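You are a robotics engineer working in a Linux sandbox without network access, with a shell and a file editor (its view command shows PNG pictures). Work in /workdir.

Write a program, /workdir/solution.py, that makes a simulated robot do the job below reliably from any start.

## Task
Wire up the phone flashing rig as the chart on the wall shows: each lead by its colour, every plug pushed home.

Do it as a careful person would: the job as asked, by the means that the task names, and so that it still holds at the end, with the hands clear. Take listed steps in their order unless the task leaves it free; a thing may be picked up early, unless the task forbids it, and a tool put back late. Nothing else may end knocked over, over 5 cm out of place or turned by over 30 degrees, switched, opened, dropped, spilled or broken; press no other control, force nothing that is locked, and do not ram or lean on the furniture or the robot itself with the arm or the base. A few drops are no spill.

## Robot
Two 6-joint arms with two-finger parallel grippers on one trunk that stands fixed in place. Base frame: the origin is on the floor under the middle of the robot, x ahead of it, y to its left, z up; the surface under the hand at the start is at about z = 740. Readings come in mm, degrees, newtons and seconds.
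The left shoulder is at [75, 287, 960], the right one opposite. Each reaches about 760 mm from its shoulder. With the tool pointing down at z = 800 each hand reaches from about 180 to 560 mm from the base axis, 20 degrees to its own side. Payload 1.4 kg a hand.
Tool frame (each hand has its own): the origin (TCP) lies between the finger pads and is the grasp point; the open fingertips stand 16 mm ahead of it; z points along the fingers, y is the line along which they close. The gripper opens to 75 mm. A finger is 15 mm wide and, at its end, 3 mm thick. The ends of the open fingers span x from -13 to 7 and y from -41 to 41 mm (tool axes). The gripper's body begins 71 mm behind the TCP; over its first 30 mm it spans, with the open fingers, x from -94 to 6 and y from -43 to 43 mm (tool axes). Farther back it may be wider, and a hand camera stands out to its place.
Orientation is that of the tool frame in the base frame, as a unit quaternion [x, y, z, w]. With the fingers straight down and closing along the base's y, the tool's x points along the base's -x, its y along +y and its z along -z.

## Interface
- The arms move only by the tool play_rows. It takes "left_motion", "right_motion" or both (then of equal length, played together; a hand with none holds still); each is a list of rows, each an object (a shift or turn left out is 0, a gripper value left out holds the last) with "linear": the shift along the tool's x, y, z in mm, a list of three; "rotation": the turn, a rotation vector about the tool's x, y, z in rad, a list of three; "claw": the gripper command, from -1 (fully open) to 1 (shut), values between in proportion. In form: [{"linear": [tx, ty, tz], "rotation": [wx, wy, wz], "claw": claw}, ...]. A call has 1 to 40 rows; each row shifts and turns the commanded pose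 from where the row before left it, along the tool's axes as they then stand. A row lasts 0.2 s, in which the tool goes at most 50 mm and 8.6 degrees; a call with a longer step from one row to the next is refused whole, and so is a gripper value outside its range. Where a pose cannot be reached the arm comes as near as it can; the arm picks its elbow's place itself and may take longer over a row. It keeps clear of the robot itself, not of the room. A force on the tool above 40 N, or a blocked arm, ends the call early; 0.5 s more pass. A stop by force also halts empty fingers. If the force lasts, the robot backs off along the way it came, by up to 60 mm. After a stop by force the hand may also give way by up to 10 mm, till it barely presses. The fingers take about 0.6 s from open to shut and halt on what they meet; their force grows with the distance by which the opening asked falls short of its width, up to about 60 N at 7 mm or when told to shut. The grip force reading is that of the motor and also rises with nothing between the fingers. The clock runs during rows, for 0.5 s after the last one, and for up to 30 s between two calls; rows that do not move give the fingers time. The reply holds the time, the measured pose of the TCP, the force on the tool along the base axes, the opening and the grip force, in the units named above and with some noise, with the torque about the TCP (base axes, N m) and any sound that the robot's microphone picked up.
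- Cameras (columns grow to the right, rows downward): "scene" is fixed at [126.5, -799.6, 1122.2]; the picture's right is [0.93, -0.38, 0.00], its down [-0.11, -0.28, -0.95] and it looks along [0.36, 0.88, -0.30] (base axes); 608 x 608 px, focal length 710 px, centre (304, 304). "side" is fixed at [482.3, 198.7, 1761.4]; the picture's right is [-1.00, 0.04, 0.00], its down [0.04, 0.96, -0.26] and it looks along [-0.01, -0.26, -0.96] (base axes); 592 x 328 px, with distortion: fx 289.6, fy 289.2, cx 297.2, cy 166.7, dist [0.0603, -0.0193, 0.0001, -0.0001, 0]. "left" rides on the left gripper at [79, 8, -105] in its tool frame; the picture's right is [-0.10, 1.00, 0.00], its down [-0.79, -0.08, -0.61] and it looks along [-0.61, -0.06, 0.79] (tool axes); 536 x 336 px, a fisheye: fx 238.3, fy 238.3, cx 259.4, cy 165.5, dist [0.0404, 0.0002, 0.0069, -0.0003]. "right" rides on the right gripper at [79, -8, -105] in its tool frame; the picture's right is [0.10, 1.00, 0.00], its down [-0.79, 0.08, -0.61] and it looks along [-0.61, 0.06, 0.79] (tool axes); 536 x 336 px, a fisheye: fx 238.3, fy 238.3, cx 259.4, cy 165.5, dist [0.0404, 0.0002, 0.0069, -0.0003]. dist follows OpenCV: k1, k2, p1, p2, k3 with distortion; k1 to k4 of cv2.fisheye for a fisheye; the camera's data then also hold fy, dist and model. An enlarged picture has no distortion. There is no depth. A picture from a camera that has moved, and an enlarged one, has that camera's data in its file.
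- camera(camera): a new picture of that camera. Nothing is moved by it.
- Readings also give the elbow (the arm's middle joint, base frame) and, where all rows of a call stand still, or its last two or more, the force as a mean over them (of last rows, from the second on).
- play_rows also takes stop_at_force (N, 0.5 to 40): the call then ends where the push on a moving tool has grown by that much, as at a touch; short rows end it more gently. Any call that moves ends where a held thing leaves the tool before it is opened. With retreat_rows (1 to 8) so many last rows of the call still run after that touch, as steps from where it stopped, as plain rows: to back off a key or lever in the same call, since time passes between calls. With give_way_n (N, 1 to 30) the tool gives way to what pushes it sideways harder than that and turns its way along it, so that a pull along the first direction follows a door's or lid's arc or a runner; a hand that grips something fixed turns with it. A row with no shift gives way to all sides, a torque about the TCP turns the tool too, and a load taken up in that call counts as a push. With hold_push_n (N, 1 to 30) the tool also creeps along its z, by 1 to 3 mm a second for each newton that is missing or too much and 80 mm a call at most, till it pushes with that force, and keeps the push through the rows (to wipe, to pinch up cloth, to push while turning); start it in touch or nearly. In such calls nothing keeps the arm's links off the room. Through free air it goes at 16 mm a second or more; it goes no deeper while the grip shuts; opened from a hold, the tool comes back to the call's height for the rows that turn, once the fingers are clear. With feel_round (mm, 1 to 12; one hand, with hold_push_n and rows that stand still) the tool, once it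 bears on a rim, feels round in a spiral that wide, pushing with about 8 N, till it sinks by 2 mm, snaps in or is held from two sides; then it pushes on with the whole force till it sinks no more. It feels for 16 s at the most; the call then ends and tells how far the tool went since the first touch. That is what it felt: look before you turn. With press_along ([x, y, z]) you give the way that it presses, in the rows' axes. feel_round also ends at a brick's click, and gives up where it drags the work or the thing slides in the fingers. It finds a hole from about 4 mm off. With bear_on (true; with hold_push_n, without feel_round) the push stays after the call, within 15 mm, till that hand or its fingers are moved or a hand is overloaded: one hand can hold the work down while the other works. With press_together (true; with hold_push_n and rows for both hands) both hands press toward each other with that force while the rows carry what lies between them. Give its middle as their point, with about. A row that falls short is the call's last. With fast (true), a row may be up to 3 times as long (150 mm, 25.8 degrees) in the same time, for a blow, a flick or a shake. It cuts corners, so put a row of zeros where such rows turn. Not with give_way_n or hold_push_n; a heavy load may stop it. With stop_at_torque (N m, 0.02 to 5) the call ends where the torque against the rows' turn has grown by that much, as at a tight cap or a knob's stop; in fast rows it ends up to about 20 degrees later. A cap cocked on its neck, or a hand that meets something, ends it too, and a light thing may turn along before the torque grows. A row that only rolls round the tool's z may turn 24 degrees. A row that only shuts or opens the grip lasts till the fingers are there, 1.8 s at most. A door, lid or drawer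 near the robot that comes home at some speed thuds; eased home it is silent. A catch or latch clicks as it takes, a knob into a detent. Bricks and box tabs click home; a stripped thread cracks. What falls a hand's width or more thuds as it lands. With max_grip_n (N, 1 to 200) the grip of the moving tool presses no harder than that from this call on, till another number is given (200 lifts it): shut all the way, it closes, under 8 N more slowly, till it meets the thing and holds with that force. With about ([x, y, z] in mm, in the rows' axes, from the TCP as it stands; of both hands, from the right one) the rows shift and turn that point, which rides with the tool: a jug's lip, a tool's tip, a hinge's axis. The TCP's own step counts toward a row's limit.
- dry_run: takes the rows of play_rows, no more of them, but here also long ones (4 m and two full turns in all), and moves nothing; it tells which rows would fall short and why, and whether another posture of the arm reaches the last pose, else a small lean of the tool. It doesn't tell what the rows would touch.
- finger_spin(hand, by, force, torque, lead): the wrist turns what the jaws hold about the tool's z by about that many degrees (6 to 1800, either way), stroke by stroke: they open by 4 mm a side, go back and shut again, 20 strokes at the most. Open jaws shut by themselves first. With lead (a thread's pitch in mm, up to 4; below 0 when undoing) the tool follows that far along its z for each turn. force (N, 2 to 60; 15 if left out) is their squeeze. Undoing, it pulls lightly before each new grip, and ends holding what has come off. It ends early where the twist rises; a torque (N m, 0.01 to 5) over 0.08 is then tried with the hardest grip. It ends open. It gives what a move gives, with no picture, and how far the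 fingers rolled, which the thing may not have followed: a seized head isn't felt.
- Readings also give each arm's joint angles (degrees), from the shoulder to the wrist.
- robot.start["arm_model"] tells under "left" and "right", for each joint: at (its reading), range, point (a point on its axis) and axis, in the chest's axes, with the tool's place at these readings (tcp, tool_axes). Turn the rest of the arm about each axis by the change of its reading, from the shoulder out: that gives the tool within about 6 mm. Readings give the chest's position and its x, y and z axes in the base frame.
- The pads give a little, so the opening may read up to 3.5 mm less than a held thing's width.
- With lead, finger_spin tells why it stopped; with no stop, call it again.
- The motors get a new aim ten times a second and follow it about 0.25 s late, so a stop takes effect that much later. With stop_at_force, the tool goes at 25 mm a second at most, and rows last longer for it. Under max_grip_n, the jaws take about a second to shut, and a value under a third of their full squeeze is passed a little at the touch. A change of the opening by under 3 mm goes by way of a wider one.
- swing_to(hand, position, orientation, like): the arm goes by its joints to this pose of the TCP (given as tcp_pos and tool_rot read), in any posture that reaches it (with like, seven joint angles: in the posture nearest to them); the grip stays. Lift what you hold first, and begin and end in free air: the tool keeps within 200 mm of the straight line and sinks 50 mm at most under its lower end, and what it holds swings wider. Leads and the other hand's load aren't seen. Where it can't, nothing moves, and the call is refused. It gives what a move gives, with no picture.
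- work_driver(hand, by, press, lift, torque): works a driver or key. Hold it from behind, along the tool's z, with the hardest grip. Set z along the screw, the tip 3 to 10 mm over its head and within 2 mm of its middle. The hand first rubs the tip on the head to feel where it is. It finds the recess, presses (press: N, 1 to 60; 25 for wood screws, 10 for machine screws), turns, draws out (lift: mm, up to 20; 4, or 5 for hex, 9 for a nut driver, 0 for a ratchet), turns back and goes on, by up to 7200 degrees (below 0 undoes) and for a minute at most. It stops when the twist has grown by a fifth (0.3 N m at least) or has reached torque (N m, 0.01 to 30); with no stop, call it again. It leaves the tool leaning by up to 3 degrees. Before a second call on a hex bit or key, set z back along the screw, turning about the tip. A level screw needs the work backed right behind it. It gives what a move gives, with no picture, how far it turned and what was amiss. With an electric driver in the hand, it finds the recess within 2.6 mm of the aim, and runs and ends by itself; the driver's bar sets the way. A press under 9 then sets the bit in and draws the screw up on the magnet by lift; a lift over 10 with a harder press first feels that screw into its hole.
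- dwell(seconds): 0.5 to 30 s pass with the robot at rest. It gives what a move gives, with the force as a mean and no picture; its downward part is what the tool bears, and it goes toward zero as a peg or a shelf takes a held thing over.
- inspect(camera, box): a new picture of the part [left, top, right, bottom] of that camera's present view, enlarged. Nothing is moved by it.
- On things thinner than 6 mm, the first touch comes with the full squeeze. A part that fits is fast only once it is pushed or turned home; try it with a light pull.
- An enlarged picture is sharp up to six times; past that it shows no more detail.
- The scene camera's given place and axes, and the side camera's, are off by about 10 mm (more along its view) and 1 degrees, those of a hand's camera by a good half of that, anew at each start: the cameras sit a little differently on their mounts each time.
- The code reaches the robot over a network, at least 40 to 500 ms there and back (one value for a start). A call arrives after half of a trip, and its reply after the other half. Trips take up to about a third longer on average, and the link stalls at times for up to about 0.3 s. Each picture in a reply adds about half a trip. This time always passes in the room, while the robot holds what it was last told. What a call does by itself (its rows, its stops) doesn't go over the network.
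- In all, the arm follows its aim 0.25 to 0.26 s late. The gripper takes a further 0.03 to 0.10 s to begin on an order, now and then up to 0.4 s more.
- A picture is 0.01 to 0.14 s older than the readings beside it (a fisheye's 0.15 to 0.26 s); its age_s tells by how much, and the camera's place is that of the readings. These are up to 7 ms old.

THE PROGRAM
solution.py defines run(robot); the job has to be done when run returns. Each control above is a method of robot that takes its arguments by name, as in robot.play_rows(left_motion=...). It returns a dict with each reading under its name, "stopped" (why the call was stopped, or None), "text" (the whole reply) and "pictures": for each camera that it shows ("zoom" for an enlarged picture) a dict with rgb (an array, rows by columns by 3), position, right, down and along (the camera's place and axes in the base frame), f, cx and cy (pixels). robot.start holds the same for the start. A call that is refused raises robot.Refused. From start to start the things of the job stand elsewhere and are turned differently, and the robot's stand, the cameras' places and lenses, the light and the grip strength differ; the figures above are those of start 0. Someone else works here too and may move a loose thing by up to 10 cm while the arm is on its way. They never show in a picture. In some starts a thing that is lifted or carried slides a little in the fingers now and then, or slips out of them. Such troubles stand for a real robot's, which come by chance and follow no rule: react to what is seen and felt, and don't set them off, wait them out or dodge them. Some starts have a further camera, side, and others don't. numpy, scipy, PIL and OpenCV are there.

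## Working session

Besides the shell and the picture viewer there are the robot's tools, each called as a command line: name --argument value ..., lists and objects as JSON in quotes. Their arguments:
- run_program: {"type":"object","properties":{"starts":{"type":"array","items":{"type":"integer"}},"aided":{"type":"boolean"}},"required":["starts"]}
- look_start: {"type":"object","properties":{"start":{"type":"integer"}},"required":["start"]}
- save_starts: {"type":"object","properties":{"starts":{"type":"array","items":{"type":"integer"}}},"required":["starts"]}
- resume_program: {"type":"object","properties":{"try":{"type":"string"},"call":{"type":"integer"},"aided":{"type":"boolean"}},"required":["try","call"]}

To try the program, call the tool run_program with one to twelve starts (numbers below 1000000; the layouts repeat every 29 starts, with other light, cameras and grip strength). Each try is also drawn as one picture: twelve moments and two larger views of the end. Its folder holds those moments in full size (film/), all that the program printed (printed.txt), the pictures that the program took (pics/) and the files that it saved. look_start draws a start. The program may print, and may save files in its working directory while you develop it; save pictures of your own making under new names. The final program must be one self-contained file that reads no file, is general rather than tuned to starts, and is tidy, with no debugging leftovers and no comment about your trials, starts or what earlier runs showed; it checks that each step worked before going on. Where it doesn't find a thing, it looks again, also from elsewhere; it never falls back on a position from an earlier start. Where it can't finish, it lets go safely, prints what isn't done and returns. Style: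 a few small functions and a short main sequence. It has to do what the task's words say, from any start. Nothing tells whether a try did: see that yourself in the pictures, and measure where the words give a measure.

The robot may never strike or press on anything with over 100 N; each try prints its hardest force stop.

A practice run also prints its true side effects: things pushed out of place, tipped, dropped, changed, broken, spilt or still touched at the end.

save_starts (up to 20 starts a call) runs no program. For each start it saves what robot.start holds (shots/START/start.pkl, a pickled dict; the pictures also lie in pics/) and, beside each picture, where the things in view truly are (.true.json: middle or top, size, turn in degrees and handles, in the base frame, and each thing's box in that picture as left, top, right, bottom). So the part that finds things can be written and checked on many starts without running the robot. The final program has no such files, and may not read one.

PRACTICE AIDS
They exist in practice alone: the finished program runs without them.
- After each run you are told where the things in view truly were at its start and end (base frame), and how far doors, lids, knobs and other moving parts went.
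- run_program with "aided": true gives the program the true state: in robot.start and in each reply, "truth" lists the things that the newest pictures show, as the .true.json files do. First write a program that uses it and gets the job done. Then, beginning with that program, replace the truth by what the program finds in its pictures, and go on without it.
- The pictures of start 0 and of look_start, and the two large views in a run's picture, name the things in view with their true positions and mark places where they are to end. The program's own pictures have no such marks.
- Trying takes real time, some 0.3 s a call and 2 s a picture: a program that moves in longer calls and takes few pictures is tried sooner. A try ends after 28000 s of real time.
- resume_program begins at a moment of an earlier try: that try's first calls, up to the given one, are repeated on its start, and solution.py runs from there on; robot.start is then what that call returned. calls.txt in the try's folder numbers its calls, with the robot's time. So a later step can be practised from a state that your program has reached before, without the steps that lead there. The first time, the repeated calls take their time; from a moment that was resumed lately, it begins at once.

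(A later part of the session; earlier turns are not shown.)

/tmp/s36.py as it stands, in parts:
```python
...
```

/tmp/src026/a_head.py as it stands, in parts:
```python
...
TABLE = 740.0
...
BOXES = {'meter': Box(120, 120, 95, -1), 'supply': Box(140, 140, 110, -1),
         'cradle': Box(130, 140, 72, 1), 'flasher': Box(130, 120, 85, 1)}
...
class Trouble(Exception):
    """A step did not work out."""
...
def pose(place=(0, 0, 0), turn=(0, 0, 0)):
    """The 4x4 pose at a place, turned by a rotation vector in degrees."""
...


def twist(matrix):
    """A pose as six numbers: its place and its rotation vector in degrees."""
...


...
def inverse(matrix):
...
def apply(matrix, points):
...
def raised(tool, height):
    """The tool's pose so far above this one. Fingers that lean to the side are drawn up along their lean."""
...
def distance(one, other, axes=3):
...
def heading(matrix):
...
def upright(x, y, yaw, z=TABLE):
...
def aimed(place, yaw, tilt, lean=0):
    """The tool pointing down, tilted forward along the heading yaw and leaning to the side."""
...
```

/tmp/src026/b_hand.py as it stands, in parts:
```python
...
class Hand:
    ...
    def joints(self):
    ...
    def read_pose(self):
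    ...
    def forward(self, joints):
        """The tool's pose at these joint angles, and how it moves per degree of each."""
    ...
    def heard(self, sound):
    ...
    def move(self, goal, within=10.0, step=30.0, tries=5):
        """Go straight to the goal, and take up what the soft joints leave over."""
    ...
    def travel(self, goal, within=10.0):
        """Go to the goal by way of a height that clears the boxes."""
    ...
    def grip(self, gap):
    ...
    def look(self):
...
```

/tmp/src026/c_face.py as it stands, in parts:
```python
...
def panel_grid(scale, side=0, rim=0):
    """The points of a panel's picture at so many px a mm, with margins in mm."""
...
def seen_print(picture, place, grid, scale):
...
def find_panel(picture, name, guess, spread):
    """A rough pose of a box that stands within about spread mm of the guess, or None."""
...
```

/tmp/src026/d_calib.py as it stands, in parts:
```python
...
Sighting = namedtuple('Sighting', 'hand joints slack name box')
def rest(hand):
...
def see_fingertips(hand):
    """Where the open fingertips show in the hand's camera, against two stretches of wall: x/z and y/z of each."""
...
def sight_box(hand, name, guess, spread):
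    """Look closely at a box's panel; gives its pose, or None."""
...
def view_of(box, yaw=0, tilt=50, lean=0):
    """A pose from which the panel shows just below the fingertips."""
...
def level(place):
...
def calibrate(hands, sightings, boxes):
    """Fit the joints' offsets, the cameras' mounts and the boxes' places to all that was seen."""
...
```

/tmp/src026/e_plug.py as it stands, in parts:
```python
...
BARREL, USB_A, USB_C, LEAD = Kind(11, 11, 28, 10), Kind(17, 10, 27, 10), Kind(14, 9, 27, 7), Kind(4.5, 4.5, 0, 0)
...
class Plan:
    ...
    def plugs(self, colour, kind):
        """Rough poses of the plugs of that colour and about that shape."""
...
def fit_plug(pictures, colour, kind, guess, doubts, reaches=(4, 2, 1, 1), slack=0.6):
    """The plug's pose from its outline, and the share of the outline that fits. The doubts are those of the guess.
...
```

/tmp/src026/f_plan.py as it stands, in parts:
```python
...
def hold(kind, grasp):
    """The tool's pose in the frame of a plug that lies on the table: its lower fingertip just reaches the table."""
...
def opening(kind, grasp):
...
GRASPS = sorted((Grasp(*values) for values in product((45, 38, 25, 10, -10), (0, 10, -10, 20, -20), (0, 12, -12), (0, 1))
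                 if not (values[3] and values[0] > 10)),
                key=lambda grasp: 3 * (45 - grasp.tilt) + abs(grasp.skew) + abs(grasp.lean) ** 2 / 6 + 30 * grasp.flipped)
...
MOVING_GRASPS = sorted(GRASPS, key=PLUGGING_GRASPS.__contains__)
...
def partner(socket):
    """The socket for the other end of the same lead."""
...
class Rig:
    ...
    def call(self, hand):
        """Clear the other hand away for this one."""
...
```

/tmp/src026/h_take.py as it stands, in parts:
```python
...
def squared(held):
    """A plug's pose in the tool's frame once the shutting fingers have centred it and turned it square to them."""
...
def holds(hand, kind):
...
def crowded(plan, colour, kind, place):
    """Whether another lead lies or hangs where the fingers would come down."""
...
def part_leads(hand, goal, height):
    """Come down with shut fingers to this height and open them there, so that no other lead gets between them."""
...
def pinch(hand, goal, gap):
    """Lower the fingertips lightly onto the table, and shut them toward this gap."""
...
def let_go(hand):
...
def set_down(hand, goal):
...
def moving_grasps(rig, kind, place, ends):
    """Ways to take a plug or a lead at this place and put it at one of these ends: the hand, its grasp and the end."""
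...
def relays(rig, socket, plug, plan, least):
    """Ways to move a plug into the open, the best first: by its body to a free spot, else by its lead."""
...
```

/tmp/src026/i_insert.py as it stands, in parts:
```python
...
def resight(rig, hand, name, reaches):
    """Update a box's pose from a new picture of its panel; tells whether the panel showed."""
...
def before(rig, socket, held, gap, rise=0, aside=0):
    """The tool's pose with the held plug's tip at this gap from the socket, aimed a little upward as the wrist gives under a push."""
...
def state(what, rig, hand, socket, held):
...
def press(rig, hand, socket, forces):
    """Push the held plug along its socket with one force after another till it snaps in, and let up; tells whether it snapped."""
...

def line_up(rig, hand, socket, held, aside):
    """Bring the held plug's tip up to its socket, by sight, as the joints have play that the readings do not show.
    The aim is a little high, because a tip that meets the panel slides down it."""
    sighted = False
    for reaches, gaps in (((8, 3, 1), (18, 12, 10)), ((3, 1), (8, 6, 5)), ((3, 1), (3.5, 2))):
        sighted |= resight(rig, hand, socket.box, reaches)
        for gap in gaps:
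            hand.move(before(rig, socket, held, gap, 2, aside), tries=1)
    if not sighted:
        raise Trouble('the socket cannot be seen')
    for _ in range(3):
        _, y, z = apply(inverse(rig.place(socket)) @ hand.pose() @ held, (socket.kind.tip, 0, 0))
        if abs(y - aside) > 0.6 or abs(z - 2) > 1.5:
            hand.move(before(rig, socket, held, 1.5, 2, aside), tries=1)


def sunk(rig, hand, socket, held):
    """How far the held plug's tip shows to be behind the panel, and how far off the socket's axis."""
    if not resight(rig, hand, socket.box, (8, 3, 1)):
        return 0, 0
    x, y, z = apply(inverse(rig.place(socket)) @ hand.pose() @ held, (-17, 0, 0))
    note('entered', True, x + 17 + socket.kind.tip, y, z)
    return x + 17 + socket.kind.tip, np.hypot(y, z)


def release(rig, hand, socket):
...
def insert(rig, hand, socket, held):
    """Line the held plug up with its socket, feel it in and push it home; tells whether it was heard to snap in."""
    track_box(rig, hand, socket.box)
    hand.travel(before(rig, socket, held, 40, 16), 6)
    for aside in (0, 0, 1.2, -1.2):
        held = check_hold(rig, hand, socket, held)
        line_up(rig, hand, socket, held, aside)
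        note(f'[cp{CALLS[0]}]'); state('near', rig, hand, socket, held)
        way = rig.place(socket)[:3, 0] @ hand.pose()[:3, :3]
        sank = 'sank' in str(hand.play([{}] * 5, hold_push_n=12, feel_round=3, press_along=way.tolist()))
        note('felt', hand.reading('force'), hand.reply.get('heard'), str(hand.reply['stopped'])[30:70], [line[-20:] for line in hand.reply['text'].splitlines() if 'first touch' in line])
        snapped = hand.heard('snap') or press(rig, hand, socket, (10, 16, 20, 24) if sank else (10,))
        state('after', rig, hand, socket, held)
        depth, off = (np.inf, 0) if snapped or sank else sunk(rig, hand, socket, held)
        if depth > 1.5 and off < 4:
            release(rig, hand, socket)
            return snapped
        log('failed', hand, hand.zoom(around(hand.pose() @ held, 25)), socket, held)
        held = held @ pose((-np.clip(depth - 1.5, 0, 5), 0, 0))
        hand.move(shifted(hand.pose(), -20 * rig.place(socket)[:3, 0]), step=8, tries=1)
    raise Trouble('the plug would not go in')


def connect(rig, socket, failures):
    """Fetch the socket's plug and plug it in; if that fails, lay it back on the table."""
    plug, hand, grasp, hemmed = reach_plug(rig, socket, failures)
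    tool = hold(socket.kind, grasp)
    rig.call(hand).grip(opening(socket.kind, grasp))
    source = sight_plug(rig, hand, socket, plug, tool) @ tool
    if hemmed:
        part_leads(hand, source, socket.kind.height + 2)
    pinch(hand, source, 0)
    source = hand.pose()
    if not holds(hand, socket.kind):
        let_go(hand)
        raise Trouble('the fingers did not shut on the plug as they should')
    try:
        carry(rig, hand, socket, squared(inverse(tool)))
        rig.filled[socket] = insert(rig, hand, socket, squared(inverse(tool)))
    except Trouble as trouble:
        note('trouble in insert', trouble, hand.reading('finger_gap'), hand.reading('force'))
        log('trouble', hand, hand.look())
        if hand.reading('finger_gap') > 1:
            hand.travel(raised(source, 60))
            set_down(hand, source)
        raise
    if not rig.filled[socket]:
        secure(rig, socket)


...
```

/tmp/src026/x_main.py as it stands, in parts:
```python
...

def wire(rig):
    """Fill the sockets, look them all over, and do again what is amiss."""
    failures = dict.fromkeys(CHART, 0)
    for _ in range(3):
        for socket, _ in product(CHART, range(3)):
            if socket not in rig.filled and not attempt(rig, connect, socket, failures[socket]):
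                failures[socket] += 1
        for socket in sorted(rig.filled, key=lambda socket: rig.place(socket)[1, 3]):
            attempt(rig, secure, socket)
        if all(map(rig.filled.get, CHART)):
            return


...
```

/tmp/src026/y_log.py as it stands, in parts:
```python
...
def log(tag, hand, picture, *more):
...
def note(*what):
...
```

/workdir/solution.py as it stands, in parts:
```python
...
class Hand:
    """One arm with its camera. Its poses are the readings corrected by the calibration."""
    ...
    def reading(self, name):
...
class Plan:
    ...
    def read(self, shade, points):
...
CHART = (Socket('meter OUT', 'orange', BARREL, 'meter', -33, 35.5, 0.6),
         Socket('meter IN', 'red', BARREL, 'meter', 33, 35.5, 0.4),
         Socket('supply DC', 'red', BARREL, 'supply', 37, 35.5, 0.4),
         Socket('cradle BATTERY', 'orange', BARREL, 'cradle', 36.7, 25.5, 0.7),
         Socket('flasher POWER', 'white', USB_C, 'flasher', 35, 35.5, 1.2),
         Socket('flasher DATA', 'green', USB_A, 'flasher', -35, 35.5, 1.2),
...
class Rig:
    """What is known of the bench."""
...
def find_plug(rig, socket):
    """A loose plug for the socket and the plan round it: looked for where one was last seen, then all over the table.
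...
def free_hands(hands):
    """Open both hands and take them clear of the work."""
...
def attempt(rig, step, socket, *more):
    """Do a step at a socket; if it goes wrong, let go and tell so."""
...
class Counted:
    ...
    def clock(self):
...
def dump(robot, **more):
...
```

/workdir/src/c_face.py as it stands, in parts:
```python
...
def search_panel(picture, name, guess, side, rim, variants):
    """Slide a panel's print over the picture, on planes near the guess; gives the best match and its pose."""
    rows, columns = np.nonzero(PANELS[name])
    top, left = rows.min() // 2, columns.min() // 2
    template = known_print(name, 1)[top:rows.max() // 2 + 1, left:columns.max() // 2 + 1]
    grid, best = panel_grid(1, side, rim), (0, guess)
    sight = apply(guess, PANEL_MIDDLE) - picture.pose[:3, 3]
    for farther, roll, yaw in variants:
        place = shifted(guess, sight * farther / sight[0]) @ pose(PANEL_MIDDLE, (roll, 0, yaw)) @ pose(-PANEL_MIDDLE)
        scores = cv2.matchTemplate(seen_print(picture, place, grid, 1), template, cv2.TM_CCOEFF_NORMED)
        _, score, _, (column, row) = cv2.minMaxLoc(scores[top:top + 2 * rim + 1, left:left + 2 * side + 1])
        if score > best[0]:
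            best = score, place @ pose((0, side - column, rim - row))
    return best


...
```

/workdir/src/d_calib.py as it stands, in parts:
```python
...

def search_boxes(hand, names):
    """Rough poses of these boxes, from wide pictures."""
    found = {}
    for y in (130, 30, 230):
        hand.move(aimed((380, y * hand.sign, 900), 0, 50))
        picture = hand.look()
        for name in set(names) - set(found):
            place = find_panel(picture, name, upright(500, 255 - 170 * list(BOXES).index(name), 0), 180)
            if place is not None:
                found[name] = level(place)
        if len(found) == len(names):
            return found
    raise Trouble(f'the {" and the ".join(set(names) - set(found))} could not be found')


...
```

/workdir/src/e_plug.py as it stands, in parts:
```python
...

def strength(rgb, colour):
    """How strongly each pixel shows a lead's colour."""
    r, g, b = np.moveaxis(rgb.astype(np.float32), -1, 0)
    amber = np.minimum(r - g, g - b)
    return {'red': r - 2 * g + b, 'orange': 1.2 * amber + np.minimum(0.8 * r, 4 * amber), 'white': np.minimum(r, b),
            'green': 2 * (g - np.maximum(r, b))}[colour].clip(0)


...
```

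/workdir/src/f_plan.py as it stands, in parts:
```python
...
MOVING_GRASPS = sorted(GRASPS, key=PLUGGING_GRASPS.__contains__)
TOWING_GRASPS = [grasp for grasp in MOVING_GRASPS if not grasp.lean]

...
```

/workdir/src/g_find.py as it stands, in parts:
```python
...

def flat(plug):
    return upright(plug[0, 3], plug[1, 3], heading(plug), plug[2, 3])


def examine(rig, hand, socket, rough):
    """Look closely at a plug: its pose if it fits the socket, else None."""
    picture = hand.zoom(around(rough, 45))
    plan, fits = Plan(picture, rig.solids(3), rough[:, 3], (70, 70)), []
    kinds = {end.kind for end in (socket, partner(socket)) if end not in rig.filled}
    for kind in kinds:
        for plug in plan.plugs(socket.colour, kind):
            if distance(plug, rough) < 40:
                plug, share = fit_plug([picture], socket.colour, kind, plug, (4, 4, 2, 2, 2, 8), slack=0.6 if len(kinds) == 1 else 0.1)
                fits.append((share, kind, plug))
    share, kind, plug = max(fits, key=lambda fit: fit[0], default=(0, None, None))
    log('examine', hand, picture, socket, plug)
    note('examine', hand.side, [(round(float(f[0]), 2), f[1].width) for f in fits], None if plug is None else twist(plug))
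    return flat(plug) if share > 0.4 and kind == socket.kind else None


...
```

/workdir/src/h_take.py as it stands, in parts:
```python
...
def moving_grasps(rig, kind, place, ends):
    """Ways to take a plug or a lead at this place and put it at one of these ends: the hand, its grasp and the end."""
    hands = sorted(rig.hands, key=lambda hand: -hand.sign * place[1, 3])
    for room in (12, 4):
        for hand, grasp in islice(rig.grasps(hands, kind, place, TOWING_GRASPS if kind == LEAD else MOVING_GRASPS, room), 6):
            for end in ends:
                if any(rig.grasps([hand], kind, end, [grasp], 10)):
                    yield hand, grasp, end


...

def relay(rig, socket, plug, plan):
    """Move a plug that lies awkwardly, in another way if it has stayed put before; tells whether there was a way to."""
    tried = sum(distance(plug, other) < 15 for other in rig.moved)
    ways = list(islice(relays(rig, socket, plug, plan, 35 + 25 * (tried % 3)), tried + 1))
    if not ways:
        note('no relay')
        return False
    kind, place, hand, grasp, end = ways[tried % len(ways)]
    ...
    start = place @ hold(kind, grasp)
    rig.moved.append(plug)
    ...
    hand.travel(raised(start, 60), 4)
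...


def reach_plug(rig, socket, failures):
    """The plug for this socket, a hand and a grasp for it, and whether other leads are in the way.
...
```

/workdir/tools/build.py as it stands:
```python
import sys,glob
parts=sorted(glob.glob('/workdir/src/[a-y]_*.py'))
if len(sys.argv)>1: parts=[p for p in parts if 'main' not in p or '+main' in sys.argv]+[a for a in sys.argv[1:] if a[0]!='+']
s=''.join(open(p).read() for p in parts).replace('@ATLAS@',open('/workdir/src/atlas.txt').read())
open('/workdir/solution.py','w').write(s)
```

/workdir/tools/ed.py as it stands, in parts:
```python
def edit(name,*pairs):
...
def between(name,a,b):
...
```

```bash
cd /workdir && cat > /tmp/e1.py <<'EOF'
import sys; sys.path.insert(0,'tools')
from ed import *
edit('c_face',("""    grid, best = panel_grid(1, side, rim), (0, guess)
""","""    grid, best = panel_grid(1, side, rim), (0, guess)
    grain = np.float32(np.random.default_rng(0).normal(0, 0.005, grid.shape[:2]))  # so that blank areas match nothing
"""),("seen_print(picture, place, grid, 1), template, cv2.TM_CCOEFF_NORMED)\n        _, score, _, (column","seen_print(picture, place, grid, 1) + grain, template, cv2.TM_CCOEFF_NORMED)\n        _, score, _, (column"))
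edit('d_calib',(between('d_calib','def search_boxes',None),'''def search_box(hand, name, boxes):
    """A rough pose of a box, from wide pictures taken near where it should stand in the row."""
    row = list(BOXES)
    y = np.mean([place[1, 3] + 170 * row.index(other) for other, place in boxes.items()] or [245]) - 170 * row.index(name)
    for x, aside in product((370, 320), (0, 70, -70)):
        hand.move(aimed((x, hand.sign * max(hand.sign * (y + aside), -120), 900), 0, 50))
        place = find_panel(hand.look(), name, upright(500, y + aside, 0), 130)
        if place is not None:
            return level(place)
    raise Trouble(f'the {name} could not be found')


def survey(hands):
    """Find the four boxes, and calibrate both arms on them."""
    views = ((1, 0, 50, 0, 0), (0, 0, 50, 0, 0), (0, 30, 45, 15, 0), (0, -25, 38, -15, 0), (0, 0, 45, 0, 90),
             (1, -30, 55, 10, 0), (1, 25, 45, -15, 0), (2, -15, 45, 0, 0), (1, -10, 35, 0, 70))
    boxes, sightings = {}, []
    for hand in hands:
        hand.tips = see_fingertips(hand)
    calibrate(hands, sightings, boxes)
    for hand in hands:
        for index, yaw, tilt, lean, back in views:
            name = list(BOXES)[::hand.sign][index]
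            if name not in boxes:
                boxes[name] = search_box(hand, name, boxes)
            hand.move(view_of(boxes[name], yaw * hand.sign, tilt, lean * hand.sign) @ pose((0, 0, -back)))
            place = sight_box(hand, name, boxes[name], 36)
            if place is None:  # the box may have been moved
                boxes[name], sightings = search_box(hand, name, boxes), [s for s in sightings if s.name != name]
                continue
            slack = inverse(hand.forward(hand.joints())[0]) @ hand.read_pose()
            sightings.append(Sighting(hand, hand.joints(), slack, name, inverse(hand.pose() @ hand.mount) @ place))
            calibrate(hands, sightings, boxes)
        rest(hand)
        if sum(s.hand is hand for s in sightings) < 3:
            raise Trouble(f'the {hand.side} arm could not be calibrated')
    return boxes
'''))
edit('e_plug',("""def strength(rgb""",'''def edgewise(kind):
    """The shape of a plug that stands on its narrow side."""
    return kind._replace(width=kind.height, height=kind.width)


def strength(rgb'''))
edit('g_find',(between('g_find','    kinds = {end.kind','    share, kind, plug = max'),'''    kinds = {end.kind for end in (socket, partner(socket)) if end not in rig.filled}
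    for shape in kinds | {edgewise(socket.kind)}:
        for plug in plan.plugs(socket.colour, shape):
            if distance(plug, rough) < 40:
                plug, share = fit_plug([picture], socket.colour, shape, plug, (4, 4, 2, 2, 2, 8), slack=0.6 if len(kinds) == 1 else 0.1)
                fits.append((share, shape, plug) if shape in kinds else (share - 0.3, socket.kind, plug))
'''),("return flat(plug) if share","return flat(plug, kind) if share"),
("""def flat(plug):
    return upright(plug[0, 3], plug[1, 3], heading(plug), plug[2, 3])
""","""def flat(plug):
    return upright(plug[0, 3], plug[1, 3], heading(plug), plug[2, 3])
"""),("return flat(plug, kind) if share","return flat(plug) if share"))
edit('f_plan',("TOWING_GRASPS = [grasp for grasp in MOVING_GRASPS if not grasp.lean]","UPRIGHT_GRASPS = [grasp for grasp in GRASPS if grasp.tilt < 38 and not grasp.lean]"))
edit('h_take',("TOWING_GRASPS if kind == LEAD else MOVING_GRASPS","MOVING_GRASPS if kind in (BARREL, USB_A, USB_C) else UPRIGHT_GRASPS"),
(between('h_take','def relay(rig','def reach_plug'),'''def transfer(rig, kind, place, hand, grasp, end, hemmed):
    """Take a plug or a lead at this place and put it down at the end."""
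    start = place @ hold(kind, grasp)
    rig.call(hand).grip(opening(kind, grasp) + 3)
    hand.travel(raised(start, 60), 4)
    if hemmed:
        part_leads(hand, start, kind.height + 2)
    pinch(hand, start, 0.7 * min(kind.width, kind.height))
    goal = end @ inverse(place) @ hand.pose()
    hand.move(raised(hand.pose(), 20), step=8, tries=1)
    set_down(hand, goal)


def relay(rig, socket, plug, plan):
    """Move a plug that lies awkwardly, in another way if it has stayed put before; tells whether there was a way to."""
    tried = sum(distance(plug, other) < 15 for other in rig.moved)
    ways = list(islice(relays(rig, socket, plug, plan, 35 + 25 * (tried % 3)), tried + 1))
    if not ways:
        note('no relay')
        return False
    kind, place, hand, grasp, end = ways[tried % len(ways)]
    note('relay', hand.side, kind.width, twist(inverse(plug) @ place), grasp, 'to', twist(end @ inverse(place) @ plug), tried)
    rig.moved.append(plug)
    transfer(rig, kind, place, hand, grasp, end, crowded(plan, socket.colour, kind, place))
    rig.hints[socket.colour].append(end @ inverse(place) @ plug)
    return True


def topple(rig, shape, plug):
    """Lay a plug that stands on its narrow side flat: take it by its upper half and lean it over, each time the other way."""
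    plug, upper = upright(*plug[:2, 3], heading(plug), TABLE + shape.height / 2), pose((0, 0, 9))
    ends = [plug @ pose(turn=(roll * (-1) ** len(rig.moved), 0, 0)) @ upper for roll in (50, -50)]
    rig.moved.append(plug)
    for way in islice(moving_grasps(rig, shape, plug @ upper, ends), 1):
        note('topple', way[0].side, way[1], twist(inverse(plug) @ way[2]))
        transfer(rig, shape, plug @ upper, *way, False)


'''))
edit('i_insert',(between('i_insert','def line_up','def sunk'),'''def line_up(rig, hand, socket, held, rise, aside):
    """Bring the held plug's tip up to its socket, by sight, as the joints have play that the readings do not show.
    The aim is a little high, because a tip that meets the panel slides down it."""
    sighted = False
    for stage, gaps in enumerate([(18, 12, 10), (8, 6, 5), (3.5, 2)] + [(1.5,)] * 5):
        sighted |= resight(rig, hand, socket.box, (3, 1) if stage else (8, 3, 1))
        _, y, z = apply(inverse(rig.place(socket)) @ hand.pose() @ held, (socket.kind.tip, 0, 0))
        note('aim', stage, y, z)
        if stage > 2 and abs(y - aside) < 0.6 and abs(z - rise) < 1.1:
            break
        for gap in gaps:
            hand.move(before(rig, socket, held, gap, rise, aside), tries=1)
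    if not sighted:
        raise Trouble('the socket cannot be seen')


'''),("for aside in (0, 0, 1.2, -1.2):","for rise, aside in ((2.5, 0), (3.5, 0), (3, 0.8), (3, -0.8)):"),("line_up(rig, hand, socket, held, aside)\n        note","line_up(rig, hand, socket, held, rise, aside)\n        note"),
(between('i_insert',"        snapped = hand.heard('snap') or press","        log('failed'"),'''        snapped = hand.heard('snap') or not sank and press(rig, hand, socket, (10,))
        state('after', rig, hand, socket, held)
        depth, off = (np.inf, 0) if snapped else sunk(rig, hand, socket, held)
        if (sank or depth > 1.5) and off < 4.5:
            snapped = snapped or press(rig, hand, socket, (10, 16, 20, 24))
            release(rig, hand, socket)
            return snapped
'''),
(between('i_insert',"    source = hand.pose()\n","    try:"),'''    source = hand.pose()
    if not holds(hand, socket.kind):
        on_edge = holds(hand, edgewise(socket.kind))
        let_go(hand)
        if on_edge:
            topple(rig, edgewise(socket.kind), source @ squared(inverse(tool)))
        raise Trouble('the fingers did not shut on the plug as they should')
'''))
EOF
python3 /tmp/e1.py && python3 tools/build.py && sed -n '/^def insert/,/^def connect/p' src/i_insert.py && python3 /tmp/s36.py | tail -9; cat dev/catch.py | head -50
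```

```text
def insert(rig, hand, socket, held):
    """Line the held plug up with its socket, feel it in and push it home; tells whether it was heard to snap in."""
    track_box(rig, hand, socket.box)
    hand.travel(before(rig, socket, held, 40, 16), 6)
    for rise, aside in ((2.5, 0), (3.5, 0), (3, 0.8), (3, -0.8)):
        held = check_hold(rig, hand, socket, held)
        line_up(rig, hand, socket, held, rise, aside)
        note(f'[cp{CALLS[0]}]'); state('near', rig, hand, socket, held)
        way = rig.place(socket)[:3, 0] @ hand.pose()[:3, :3]
        sank = 'sank' in str(hand.play([{}] * 5, hold_push_n=12, feel_round=3, press_along=way.tolist()))
        note('felt', hand.reading('force'), hand.reply.get('heard'), str(hand.reply['stopped'])[30:70], [line[-20:] for line in hand.reply['text'].splitlines() if 'first touch' in line])
        snapped = hand.heard('snap') or not sank and press(rig, hand, socket, (10,))
        state('after', rig, hand, socket, held)
        depth, off = (np.inf, 0) if snapped else sunk(rig, hand, socket, held)
        if (sank or depth > 1.5) and off < 4.5:
            snapped = snapped or press(rig, hand, socket, (10, 16, 20, 24))
            release(rig, hand, socket)
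            return snapped
        log('failed', hand, hand.zoom(around(hand.pose() @ held, 25)), socket, held)
        held = held @ pose((-np.clip(depth - 1.5, 0, 5), 0, 0))
        hand.move(shifted(hand.pose(), -20 * rig.place(socket)[:3, 0]), step=8, tries=1)
    raise Trouble('the plug would not go in')


def connect(rig, socket, failures):
011 meter 0.68 [580.5 234.2 723.4   7.    0.    0. ] [559. 205. 740.   0.   0.   0.] 6.2 from truth 0.55
011 supply 0.6 [549.5  51.2 702.9   5.   -0.3   6. ] [522.1  29.8 740.    0.    0.   10. ] 6.4 from truth 0.43
011 cradle 0.44 None [ 530. -146.  740.    0.    0.    0.] 6.4 from truth 0.14
014 meter 0.5 [570.1 226.3 748.8   5.    0.3  -6. ] [559. 205. 740.   0.   0.   0.] 6.5 from truth 0.46
014 supply 0.76 [547.7  59.5 725.3   7.   -0.3   9. ] [522.1  29.8 740.    0.    0.   10. ] 6.4 from truth 0.35
014 cradle 0.43 None [ 530. -146.  740.    0.    0.    0.] 6.7 from truth 0.4
017 meter 0.7 [575.5 225.3 703.3   5.    0.    0. ] [559. 205. 740.   0.   0.   0.] 6.6 from truth 0.37
017 supply 0.53 [531.7  51.7 694.2   6.    0.2  12. ] [522.1  29.8 740.    0.    0.   10. ] 6.7 from truth 0.14
017 cradle 0.4 None [ 530. -146.  740.    0.    0.    0.] 6.8 from truth 0.15

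def probe(rig, hand, socket, held):
    track_box(rig, hand, socket.box)
    hand.travel(before(rig, socket, held, 40, 16), 6)
    grid = [(0, z) for z in (0, 2, 4, -2, 6, 1, 3, -1, -3)] + [(y, z) for z in (0, 2.5) for y in (1, -1, 2, -2, 3, -3)]
    for k, (y, z) in enumerate(grid):
        if k % 7 == 0:
            held = check_hold(rig, hand, socket, held)
            resight(rig, hand, socket.box, (8, 3, 1))
        def at(gap):
            return shifted(before(rig, socket, held, gap, z), y * rig.place(socket)[:3, 1])
        hand.move(at(10), 1, tries=2)
        resight(rig, hand, socket.box, (4, 1))
        for gap, tries in ((7, 1), (5, 1), (3, 1), (2, 2)):
            hand.move(at(gap), 1.2, tries=tries)
        def tip():
            return twist(inverse(rig.place(socket)) @ hand.pose() @ held @ pose((socket.kind.tip, 0, 0)))
        start = tip()
        way = rig.place(socket)[:3, 0] @ hand.pose()[:3, :3]
        hand.play([{'linear': (way * (2.5 if socket.kind.tip > 8 else 2.1)).tolist()}] * 5 + [{}] * 2)
        end, force, heard = tip(), hand.reading('force'), hand.reply.get('heard')
        keep = rig.boxes[socket.box]
        seen = resight(rig, hand, socket.box, (8, 3, 1))
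        note('PROBE', hand.side, socket.label, (y, z), start[:3], end[:5], force, heard, seen, tip()[:3])
        rig.boxes[socket.box] = keep
        hand.move(shifted(hand.pose(), -16 * rig.place(socket)[:3, 0]), step=6, tries=1)
        if not holds(hand, socket.kind):
            break
    raise TimeoutError


def run(robot):
    global insert
    insert = probe
    HOISTS.clear()
    robot = Counted(robot)
    hands = Hand(robot, 'left'), Hand(robot, 'right')
    try:
        rig = Rig(hands, survey(hands))
        y = round(robot.start['left_tcp_pos'][1] * 10)
        connect(rig, CHART[(7, 5, 4, 1, 6, 7)[y % 6]], 0)
    except (Trouble, TimeoutError) as trouble:
        print(trouble)
    finally:
        dump(robot, cal=[(h.mount, h.offsets) for h in hands])
```

```bash
cd /workdir && cat > dev/edge.py <<'EOF'


class Flat(Exception):
    pass


def stop_carry(rig, hand, socket, held):
    note('RESULT flat grip', hand.reading('finger_gap'))
    let_go(hand)
    raise Flat


def run(robot):
    global carry
    robot = Counted(robot)
    robot.limit = 950
    hands = Hand(robot, 'left'), Hand(robot, 'right')
    try:
        rig = Rig(hands, survey(hands))
        first, second = ((CHART[5], CHART[6]), (CHART[5], CHART[6]), (CHART[4], CHART[7]))[round(robot.start['left_tcp_pos'][1] * 10) % 3]
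        attempt(rig, connect, first, 0)
        carry = stop_carry
        for cycle in range(20):
            note('===== MAKE', second.label, robot.clock())
            try:
                plug, plan = find_plug(rig, second)
                upper, shape = pose((0, 0, 8)), second.kind._replace(tip=1)
                ends = [upright(*plug[:2, 3], heading(plug), TABLE + 13) @ pose(turn=(roll * (-1) ** cycle, 0, 0)) @ upper for roll in (72, -72)]
                for way in islice(moving_grasps(rig, shape, plug @ upper, ends), 1):
                    note('make', way[0].side, way[1], twist(inverse(plug) @ way[2]))
                    transfer(rig, shape, plug @ upper, *way, False)
                    break
                else:
                    relay(rig, second, plug, plan)
                    continue
                for failures in range(4):
                    attempt(rig, connect, second, failures)
            except Flat:
                pass
            except Trouble as trouble:
                note('TROUBLE', trouble)
                free_hands(hands)
    except (Trouble, TimeoutError) as trouble:
        print(trouble)
    finally:
        dump(robot, cal=[(h.mount, h.offsets) for h in hands])
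EOF
python3 tools/build.py dev/edge.py && tail -5 solution.py
```

```text
                free_hands(hands)
    except (Trouble, TimeoutError) as trouble:
        print(trouble)
    finally:
        dump(robot, cal=[(h.mount, h.offsets) for h in hands])
```

run_program --starts '[36,42,32,0,8,20]'

```text
start 36: the program crashed; ended at 124 s after 54 calls; force stops 0; side effects: none; picture: runs/027_start36/film.png
truly, at the start (base frame, mm): red lead middle [480.0, -18.0, 743.0]; red plug middle [491.0, 228.0, 746.0], turned -2.0 degrees; red plug middle [444.0, -261.0, 746.0], turned 164.0 degrees; orange lead middle [423.0, 59.0, 743.0]; orange plug middle [407.0, 303.0, 745.0], turned -5.0 degrees; orange plug middle [487.0, -178.0, 746.0], turned -158.0 degrees; white lead middle [462.0, -92.0, 742.0]; white plug middle [452.0, 153.0, 745.0], turned 4.0 degrees; white plug middle [485.0, -334.0, 744.0], turned -179.0 degrees; green lead middle [370.0, -102.0, 743.0]; green plug middle [458.0, 121.0, 750.0], turned -37.0 degrees; green plug middle [329.0, -344.0, 745.0], turned 170.0 degrees; phone cradle middle [600.0, -146.0, 776.0], turned -90.0 degrees; flashing unit middle [596.0, -320.0, 783.0], turned -97.0 degrees; bench supply middle [591.0, 42.0, 795.0], turned -80.0 degrees
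truly, at the end (base frame, mm): red lead middle [480.0, -18.0, 743.0]; red plug middle [491.0, 228.0, 746.0], turned -2.0 degrees; red plug middle [444.0, -261.0, 746.0], turned 164.0 degrees; orange lead middle [423.0, 59.0, 743.0]; orange plug middle [407.0, 303.0, 745.0], turned -5.0 degrees; orange plug middle [487.0, -178.0, 746.0], turned -158.0 degrees; white lead middle [462.0, -92.0, 742.0]; white plug middle [452.0, 153.0, 745.0], turned 4.0 degrees; white plug middle [485.0, -334.0, 744.0], turned -179.0 degrees; green lead middle [370.0, -102.0, 743.0]; green plug middle [458.0, 121.0, 750.0], turned -37.0 degrees; green plug middle [329.0, -344.0, 745.0], turned 170.0 degrees; flashing unit middle [596.0, -320.0, 783.0], turned -97.0 degrees; phone cradle middle [600.0, -146.0, 776.0], turned -90.0 degrees; current meter middle [619.0, 205.0, 788.0], turned -90.0 degrees
Traceback (most recent call last):
  File "solution.py", line 1352, in run
    attempt(rig, connect, first, 0)
    ^^^^^^^
NameError: name 'attempt' is not defined

start 42: the program crashed; ended at 132 s after 54 calls; force stops 0; side effects: none; picture: runs/027_start42/film.png
truly, at the start (base frame, mm): red lead middle [437.0, 159.0, 742.0]; red plug middle [428.0, 405.0, 745.0], turned 2.0 degrees; red plug middle [443.0, -88.0, 745.0], turned -178.0 degrees; orange lead middle [335.0, 177.0, 743.0]; orange plug middle [389.0, 418.0, 745.0], turned -12.0 degrees; orange plug middle [286.0, -64.0, 745.0], turned 168.0 degrees; white lead middle [422.0, 88.0, 742.0]; white plug middle [419.0, 335.0, 745.0], turned -1.0 degrees; white plug middle [426.0, -157.0, 744.0], turned -179.0 degrees; green lead middle [310.0, 106.0, 742.0]; green plug middle [323.0, 351.0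, 744.0], turned -3.0 degrees; green plug middle [297.0, -140.0, 745.0], turned 177.0 degrees; bench supply middle [536.0, 183.0, 795.0], turned -93.0 degrees; current meter middle [569.0, 355.0, 788.0], turned -90.0 degrees; phone cradle middle [550.0, 19.0, 776.0], turned -82.0 degrees; flashing unit middle [554.0, -148.0, 783.0], turned -84.0 degrees
truly, at the end (base frame, mm): red lead middle [437.0, 159.0, 742.0]; red plug middle [428.0, 405.0, 745.0], turned 2.0 degrees; red plug middle [443.0, -88.0, 745.0], turned -178.0 degrees; orange lead middle [335.0, 177.0, 743.0]; orange plug middle [389.0, 418.0, 745.0], turned -12.0 degrees; orange plug middle [286.0, -64.0, 745.0], turned 168.0 degrees; white lead middle [422.0, 88.0, 742.0]; white plug middle [419.0, 335.0, 745.0], turned -1.0 degrees; white plug middle [426.0, -157.0, 744.0], turned -179.0 degrees; green lead middle [310.0, 106.0, 742.0]; green plug middle [323.0, 351.0, 744.0], turned -3.0 degrees; green plug middle [297.0, -140.0, 745.0], turned 177.0 degrees; current meter middle [569.0, 355.0, 788.0], turned -90.0 degrees; bench supply middle [536.0, 183.0, 795.0], turned -93.0 degrees; flashing unit middle [554.0, -148.0, 783.0], turned -84.0 degrees
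Traceback (most recent call last):
  File "solution.py", line 1352, in run
    attempt(rig, connect, first, 0)
    ^^^^^^^
NameError: name 'attempt' is not defined

start 32: the program crashed; ended at 129 s after 54 calls; force stops 0; side effects: none; picture: runs/027_start32/film.png
truly, at the start (base frame, mm): red lead middle [447.0, -13.0, 742.0]; red plug middle [458.0, 234.0, 745.0], turned -3.0 degrees; red plug middle [436.0, -259.0, 745.0], turned 177.0 degrees; orange lead middle [358.0, -76.0, 742.0]; orange plug middle [332.0, 169.0, 745.0], turned 6.0 degrees; orange plug middle [384.0, -321.0, 745.0], turned -174.0 degrees; white lead middle [414.0, -191.0, 742.0]; white plug middle [405.0, 56.0, 745.0], turned 2.0 degrees; white plug middle [422.0, -436.0, 744.0], turned -178.0 degrees; green lead middle [354.0, -207.0, 742.0]; green plug middle [317.0, 35.0, 744.0], turned 14.0 degrees; green plug middle [376.0, -453.0, 745.0], turned -176.0 degrees; phone cradle middle [554.0, -179.0, 776.0], turned -86.0 degrees; bench supply middle [547.0, -19.0, 795.0], turned -95.0 degrees; current meter middle [552.0, 148.0, 788.0], turned -79.0 degrees; flashing unit middle [538.0, -339.0, 783.0], turned -100.0 degrees
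truly, at the end (base frame, mm): red lead middle [447.0, -13.0, 742.0]; red plug middle [458.0, 234.0, 745.0], turned -3.0 degrees; red plug middle [436.0, -259.0, 745.0], turned 177.0 degrees; orange lead middle [358.0, -76.0, 742.0]; orange plug middle [332.0, 169.0, 745.0], turned 6.0 degrees; orange plug middle [384.0, -321.0, 745.0], turned -174.0 degrees; white lead middle [414.0, -191.0, 742.0]; white plug middle [405.0, 56.0, 745.0], turned 2.0 degrees; white plug middle [422.0, -436.0, 744.0], turned -178.0 degrees; green lead middle [354.0, -207.0, 742.0]; green plug middle [317.0, 35.0, 744.0], turned 14.0 degrees; green plug middle [376.0, -453.0, 745.0], turned -176.0 degrees; flashing unit middle [538.0, -339.0, 783.0], turned -100.0 degrees; phone cradle middle [554.0, -179.0, 776.0], turned -86.0 degrees; current meter middle [552.0, 148.0, 788.0], turned -79.0 degrees; bench supply middle [547.0, -19.0, 795.0], turned -95.0 degrees
Traceback (most recent call last):
  File "solution.py", line 1352, in run
    attempt(rig, connect, first, 0)
    ^^^^^^^
NameError: name 'attempt' is not defined

start 0: the program crashed; ended at 131 s after 54 calls; force stops 0; side effects: none; picture: runs/027_start0/film.png
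truly, at the start (base frame, mm): red lead middle [422.0, 3.0, 743.0]; red plug middle [410.0, 248.0, 745.0], turned 2.0 degrees; red plug middle [437.0, -243.0, 745.0], turned -179.0 degrees; orange lead middle [330.0, 87.0, 742.0]; orange plug middle [336.0, 334.0, 745.0], turned -1.0 degrees; orange plug middle [328.0, -160.0, 745.0], turned 179.0 degrees; white lead middle [404.0, -100.0, 742.0]; white plug middle [426.0, 145.0, 745.0], turned -9.0 degrees; white plug middle [394.0, -345.0, 744.0], turned 178.0 degrees; green lead middle [304.0, -5.0, 743.0]; green plug middle [338.0, 238.0, 746.0], turned -13.0 degrees; green plug middle [279.0, -251.0, 745.0], turned 174.0 degrees; phone cradle middle [546.0, -128.0, 776.0], turned -86.0 degrees; bench supply middle [559.0, 35.0, 795.0], turned -90.0 degrees; flashing unit middle [550.0, -313.0, 783.0], turned -107.0 degrees; current meter middle [560.0, 186.0, 788.0], turned -86.0 degrees
truly, at the end (base frame, mm): red lead middle [422.0, 3.0, 743.0]; red plug middle [410.0, 248.0, 745.0], turned 2.0 degrees; red plug middle [437.0, -243.0, 745.0], turned -179.0 degrees; orange lead middle [330.0, 87.0, 742.0]; orange plug middle [336.0, 334.0, 745.0], turned -1.0 degrees; orange plug middle [328.0, -160.0, 745.0], turned 179.0 degrees; white lead middle [404.0, -100.0, 742.0]; white plug middle [426.0, 145.0, 745.0], turned -9.0 degrees; white plug middle [394.0, -345.0, 744.0], turned 178.0 degrees; green lead middle [304.0, -5.0, 743.0]; green plug middle [338.0, 238.0, 746.0], turned -13.0 degrees; green plug middle [279.0, -251.0, 745.0], turned 174.0 degrees; flashing unit middle [550.0, -313.0, 783.0], turned -107.0 degrees; current meter middle [560.0, 186.0, 788.0], turned -86.0 degrees; phone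 cradle middle [546.0, -128.0, 776.0], turned -86.0 degrees; bench supply middle [559.0, 35.0, 795.0], turned -90.0 degrees
Traceback (most recent call last):
  File "solution.py", line 1352, in run
    attempt(rig, connect, first, 0)
    ^^^^^^^
NameError: name 'attempt' is not defined

start 8: the program crashed; ended at 122 s after 54 calls; force stops 0; side effects: none; picture: runs/027_start8/film.png
truly, at the start (base frame, mm): red lead middle [458.0, 149.0, 742.0]; red plug middle [472.0, 396.0, 745.0], turned -3.0 degrees; red plug middle [444.0, -97.0, 745.0], turned 177.0 degrees; orange lead middle [377.0, -66.0, 742.0]; orange plug middle [379.0, 181.0, 745.0], turned 0.0 degrees; orange plug middle [379.0, -313.0, 745.0], turned 180.0 degrees; white lead middle [395.0, 34.0, 742.0]; white plug middle [398.0, 281.0, 745.0], turned -1.0 degrees; white plug middle [390.0, -210.0, 744.0], turned 179.0 degrees; green lead middle [286.0, -9.0, 742.0]; green plug middle [240.0, 231.0, 744.0], turned 11.0 degrees; green plug middle [333.0, -252.0, 745.0], turned -169.0 degrees; phone cradle middle [548.0, -83.0, 776.0], turned -90.0 degrees; flashing unit middle [541.0, -256.0, 783.0], turned -96.0 degrees; bench supply middle [557.0, 90.0, 795.0], turned -91.0 degrees; current meter middle [560.0, 259.0, 788.0], turned -92.0 degrees
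truly, at the end (base frame, mm): red lead middle [458.0, 149.0, 742.0]; red plug middle [472.0, 396.0, 745.0], turned -3.0 degrees; red plug middle [444.0, -97.0, 745.0], turned 177.0 degrees; orange lead middle [377.0, -66.0, 742.0]; orange plug middle [379.0, 181.0, 745.0], turned 0.0 degrees; orange plug middle [379.0, -313.0, 745.0], turned 180.0 degrees; white lead middle [395.0, 34.0, 742.0]; white plug middle [398.0, 281.0, 745.0], turned -1.0 degrees; white plug middle [390.0, -210.0, 744.0], turned 179.0 degrees; green lead middle [286.0, -9.0, 742.0]; green plug middle [240.0, 231.0, 744.0], turned 11.0 degrees; green plug middle [333.0, -252.0, 745.0], turned -169.0 degrees; current meter middle [560.0, 259.0, 788.0], turned -92.0 degrees; flashing unit middle [541.0, -256.0, 783.0], turned -96.0 degrees; bench supply middle [557.0, 90.0, 795.0], turned -91.0 degrees; phone cradle middle [548.0, -83.0, 776.0], turned -90.0 degrees
Traceback (most recent call last):
  File "solution.py", line 1352, in run
    attempt(rig, connect, first, 0)
    ^^^^^^^
NameError: name 'attempt' is not defined

start 20: the program crashed; ended at 127 s after 54 calls; force stops 0; side effects: none; picture: runs/027_start20/film.png
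truly, at the start (base frame, mm): red lead middle [431.0, 80.0, 742.0]; red plug middle [436.0, 326.0, 745.0], turned -1.0 degrees; red plug middle [435.0, -167.0, 745.0], turned -175.0 degrees; orange lead middle [352.0, -12.0, 742.0]; orange plug middle [405.0, 228.0, 745.0], turned -13.0 degrees; orange plug middle [304.0, -255.0, 745.0], turned 168.0 degrees; white lead middle [422.0, -105.0, 743.0]; white plug middle [414.0, 141.0, 747.0], turned -3.0 degrees; white plug middle [448.0, -348.0, 744.0], turned -173.0 degrees; green lead middle [258.0, -25.0, 742.0]; green plug middle [276.0, 219.0, 744.0], turned -4.0 degrees; green plug middle [239.0, -271.0, 745.0], turned 176.0 degrees; bench supply middle [545.0, 48.0, 795.0], turned -84.0 degrees; phone cradle middle [559.0, -140.0, 776.0], turned -90.0 degrees; flashing unit middle [541.0, -310.0, 783.0], turned -88.0 degrees; current meter middle [555.0, 208.0, 788.0], turned -83.0 degrees
truly, at the end (base frame, mm): red lead middle [431.0, 80.0, 742.0]; red plug middle [436.0, 326.0, 745.0], turned -1.0 degrees; red plug middle [435.0, -167.0, 745.0], turned -175.0 degrees; orange lead middle [352.0, -12.0, 742.0]; orange plug middle [405.0, 228.0, 745.0], turned -13.0 degrees; orange plug middle [304.0, -255.0, 745.0], turned 168.0 degrees; white lead middle [422.0, -105.0, 743.0]; white plug middle [414.0, 141.0, 747.0], turned -3.0 degrees; white plug middle [448.0, -348.0, 744.0], turned -173.0 degrees; green lead middle [258.0, -25.0, 742.0]; green plug middle [276.0, 219.0, 744.0], turned -4.0 degrees; green plug middle [239.0, -271.0, 745.0], turned 176.0 degrees; flashing unit middle [541.0, -310.0, 783.0], turned -88.0 degrees; current meter middle [555.0, 208.0, 788.0], turned -83.0 degrees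; phone cradle middle [559.0, -140.0, 776.0], turned -90.0 degrees; bench supply middle [545.0, 48.0, 795.0], turned -84.0 degrees
Traceback (most recent call last):
  File "solution.py", line 1352, in run
    attempt(rig, connect, first, 0)
    ^^^^^^^
NameError: name 'attempt' is not defined
```

```bash
cd /workdir && cat > tools/names.py <<'EOF'
import sys,dis,builtins,types,re
src=open(sys.argv[1] if len(sys.argv)>1 else '/workdir/solution.py').read(); code=compile(src,'s','exec'); g={}; exec(code,g)
used=set()
def walk(c):
    for i in dis.get_instructions(c):
        if i.opname in('LOAD_GLOBAL','LOAD_NAME'):
            used.add(i.argval)
            if i.opname=='LOAD_GLOBAL' and i.argval not in g and not hasattr(builtins,i.argval): print('UNDEFINED',i.argval,'in',c.co_name)
    for k in c.co_consts:
        if isinstance(k,types.CodeType): walk(k)
walk(code)
print('unused:',[n for n in g if n not in used and n not in('run','__builtins__','__doc__')])
EOF
python3 - <<'EOF'
m=open('/workdir/src/x_main.py').read()
s=open('/workdir/dev/edge.py').read()
open('/workdir/dev/edge.py','w').write(m[:m.index('def wire')]+s)
EOF
python3 tools/build.py dev/edge.py && python3 tools/names.py
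```

```text
unused: ['checkpoint', 'restore']
```

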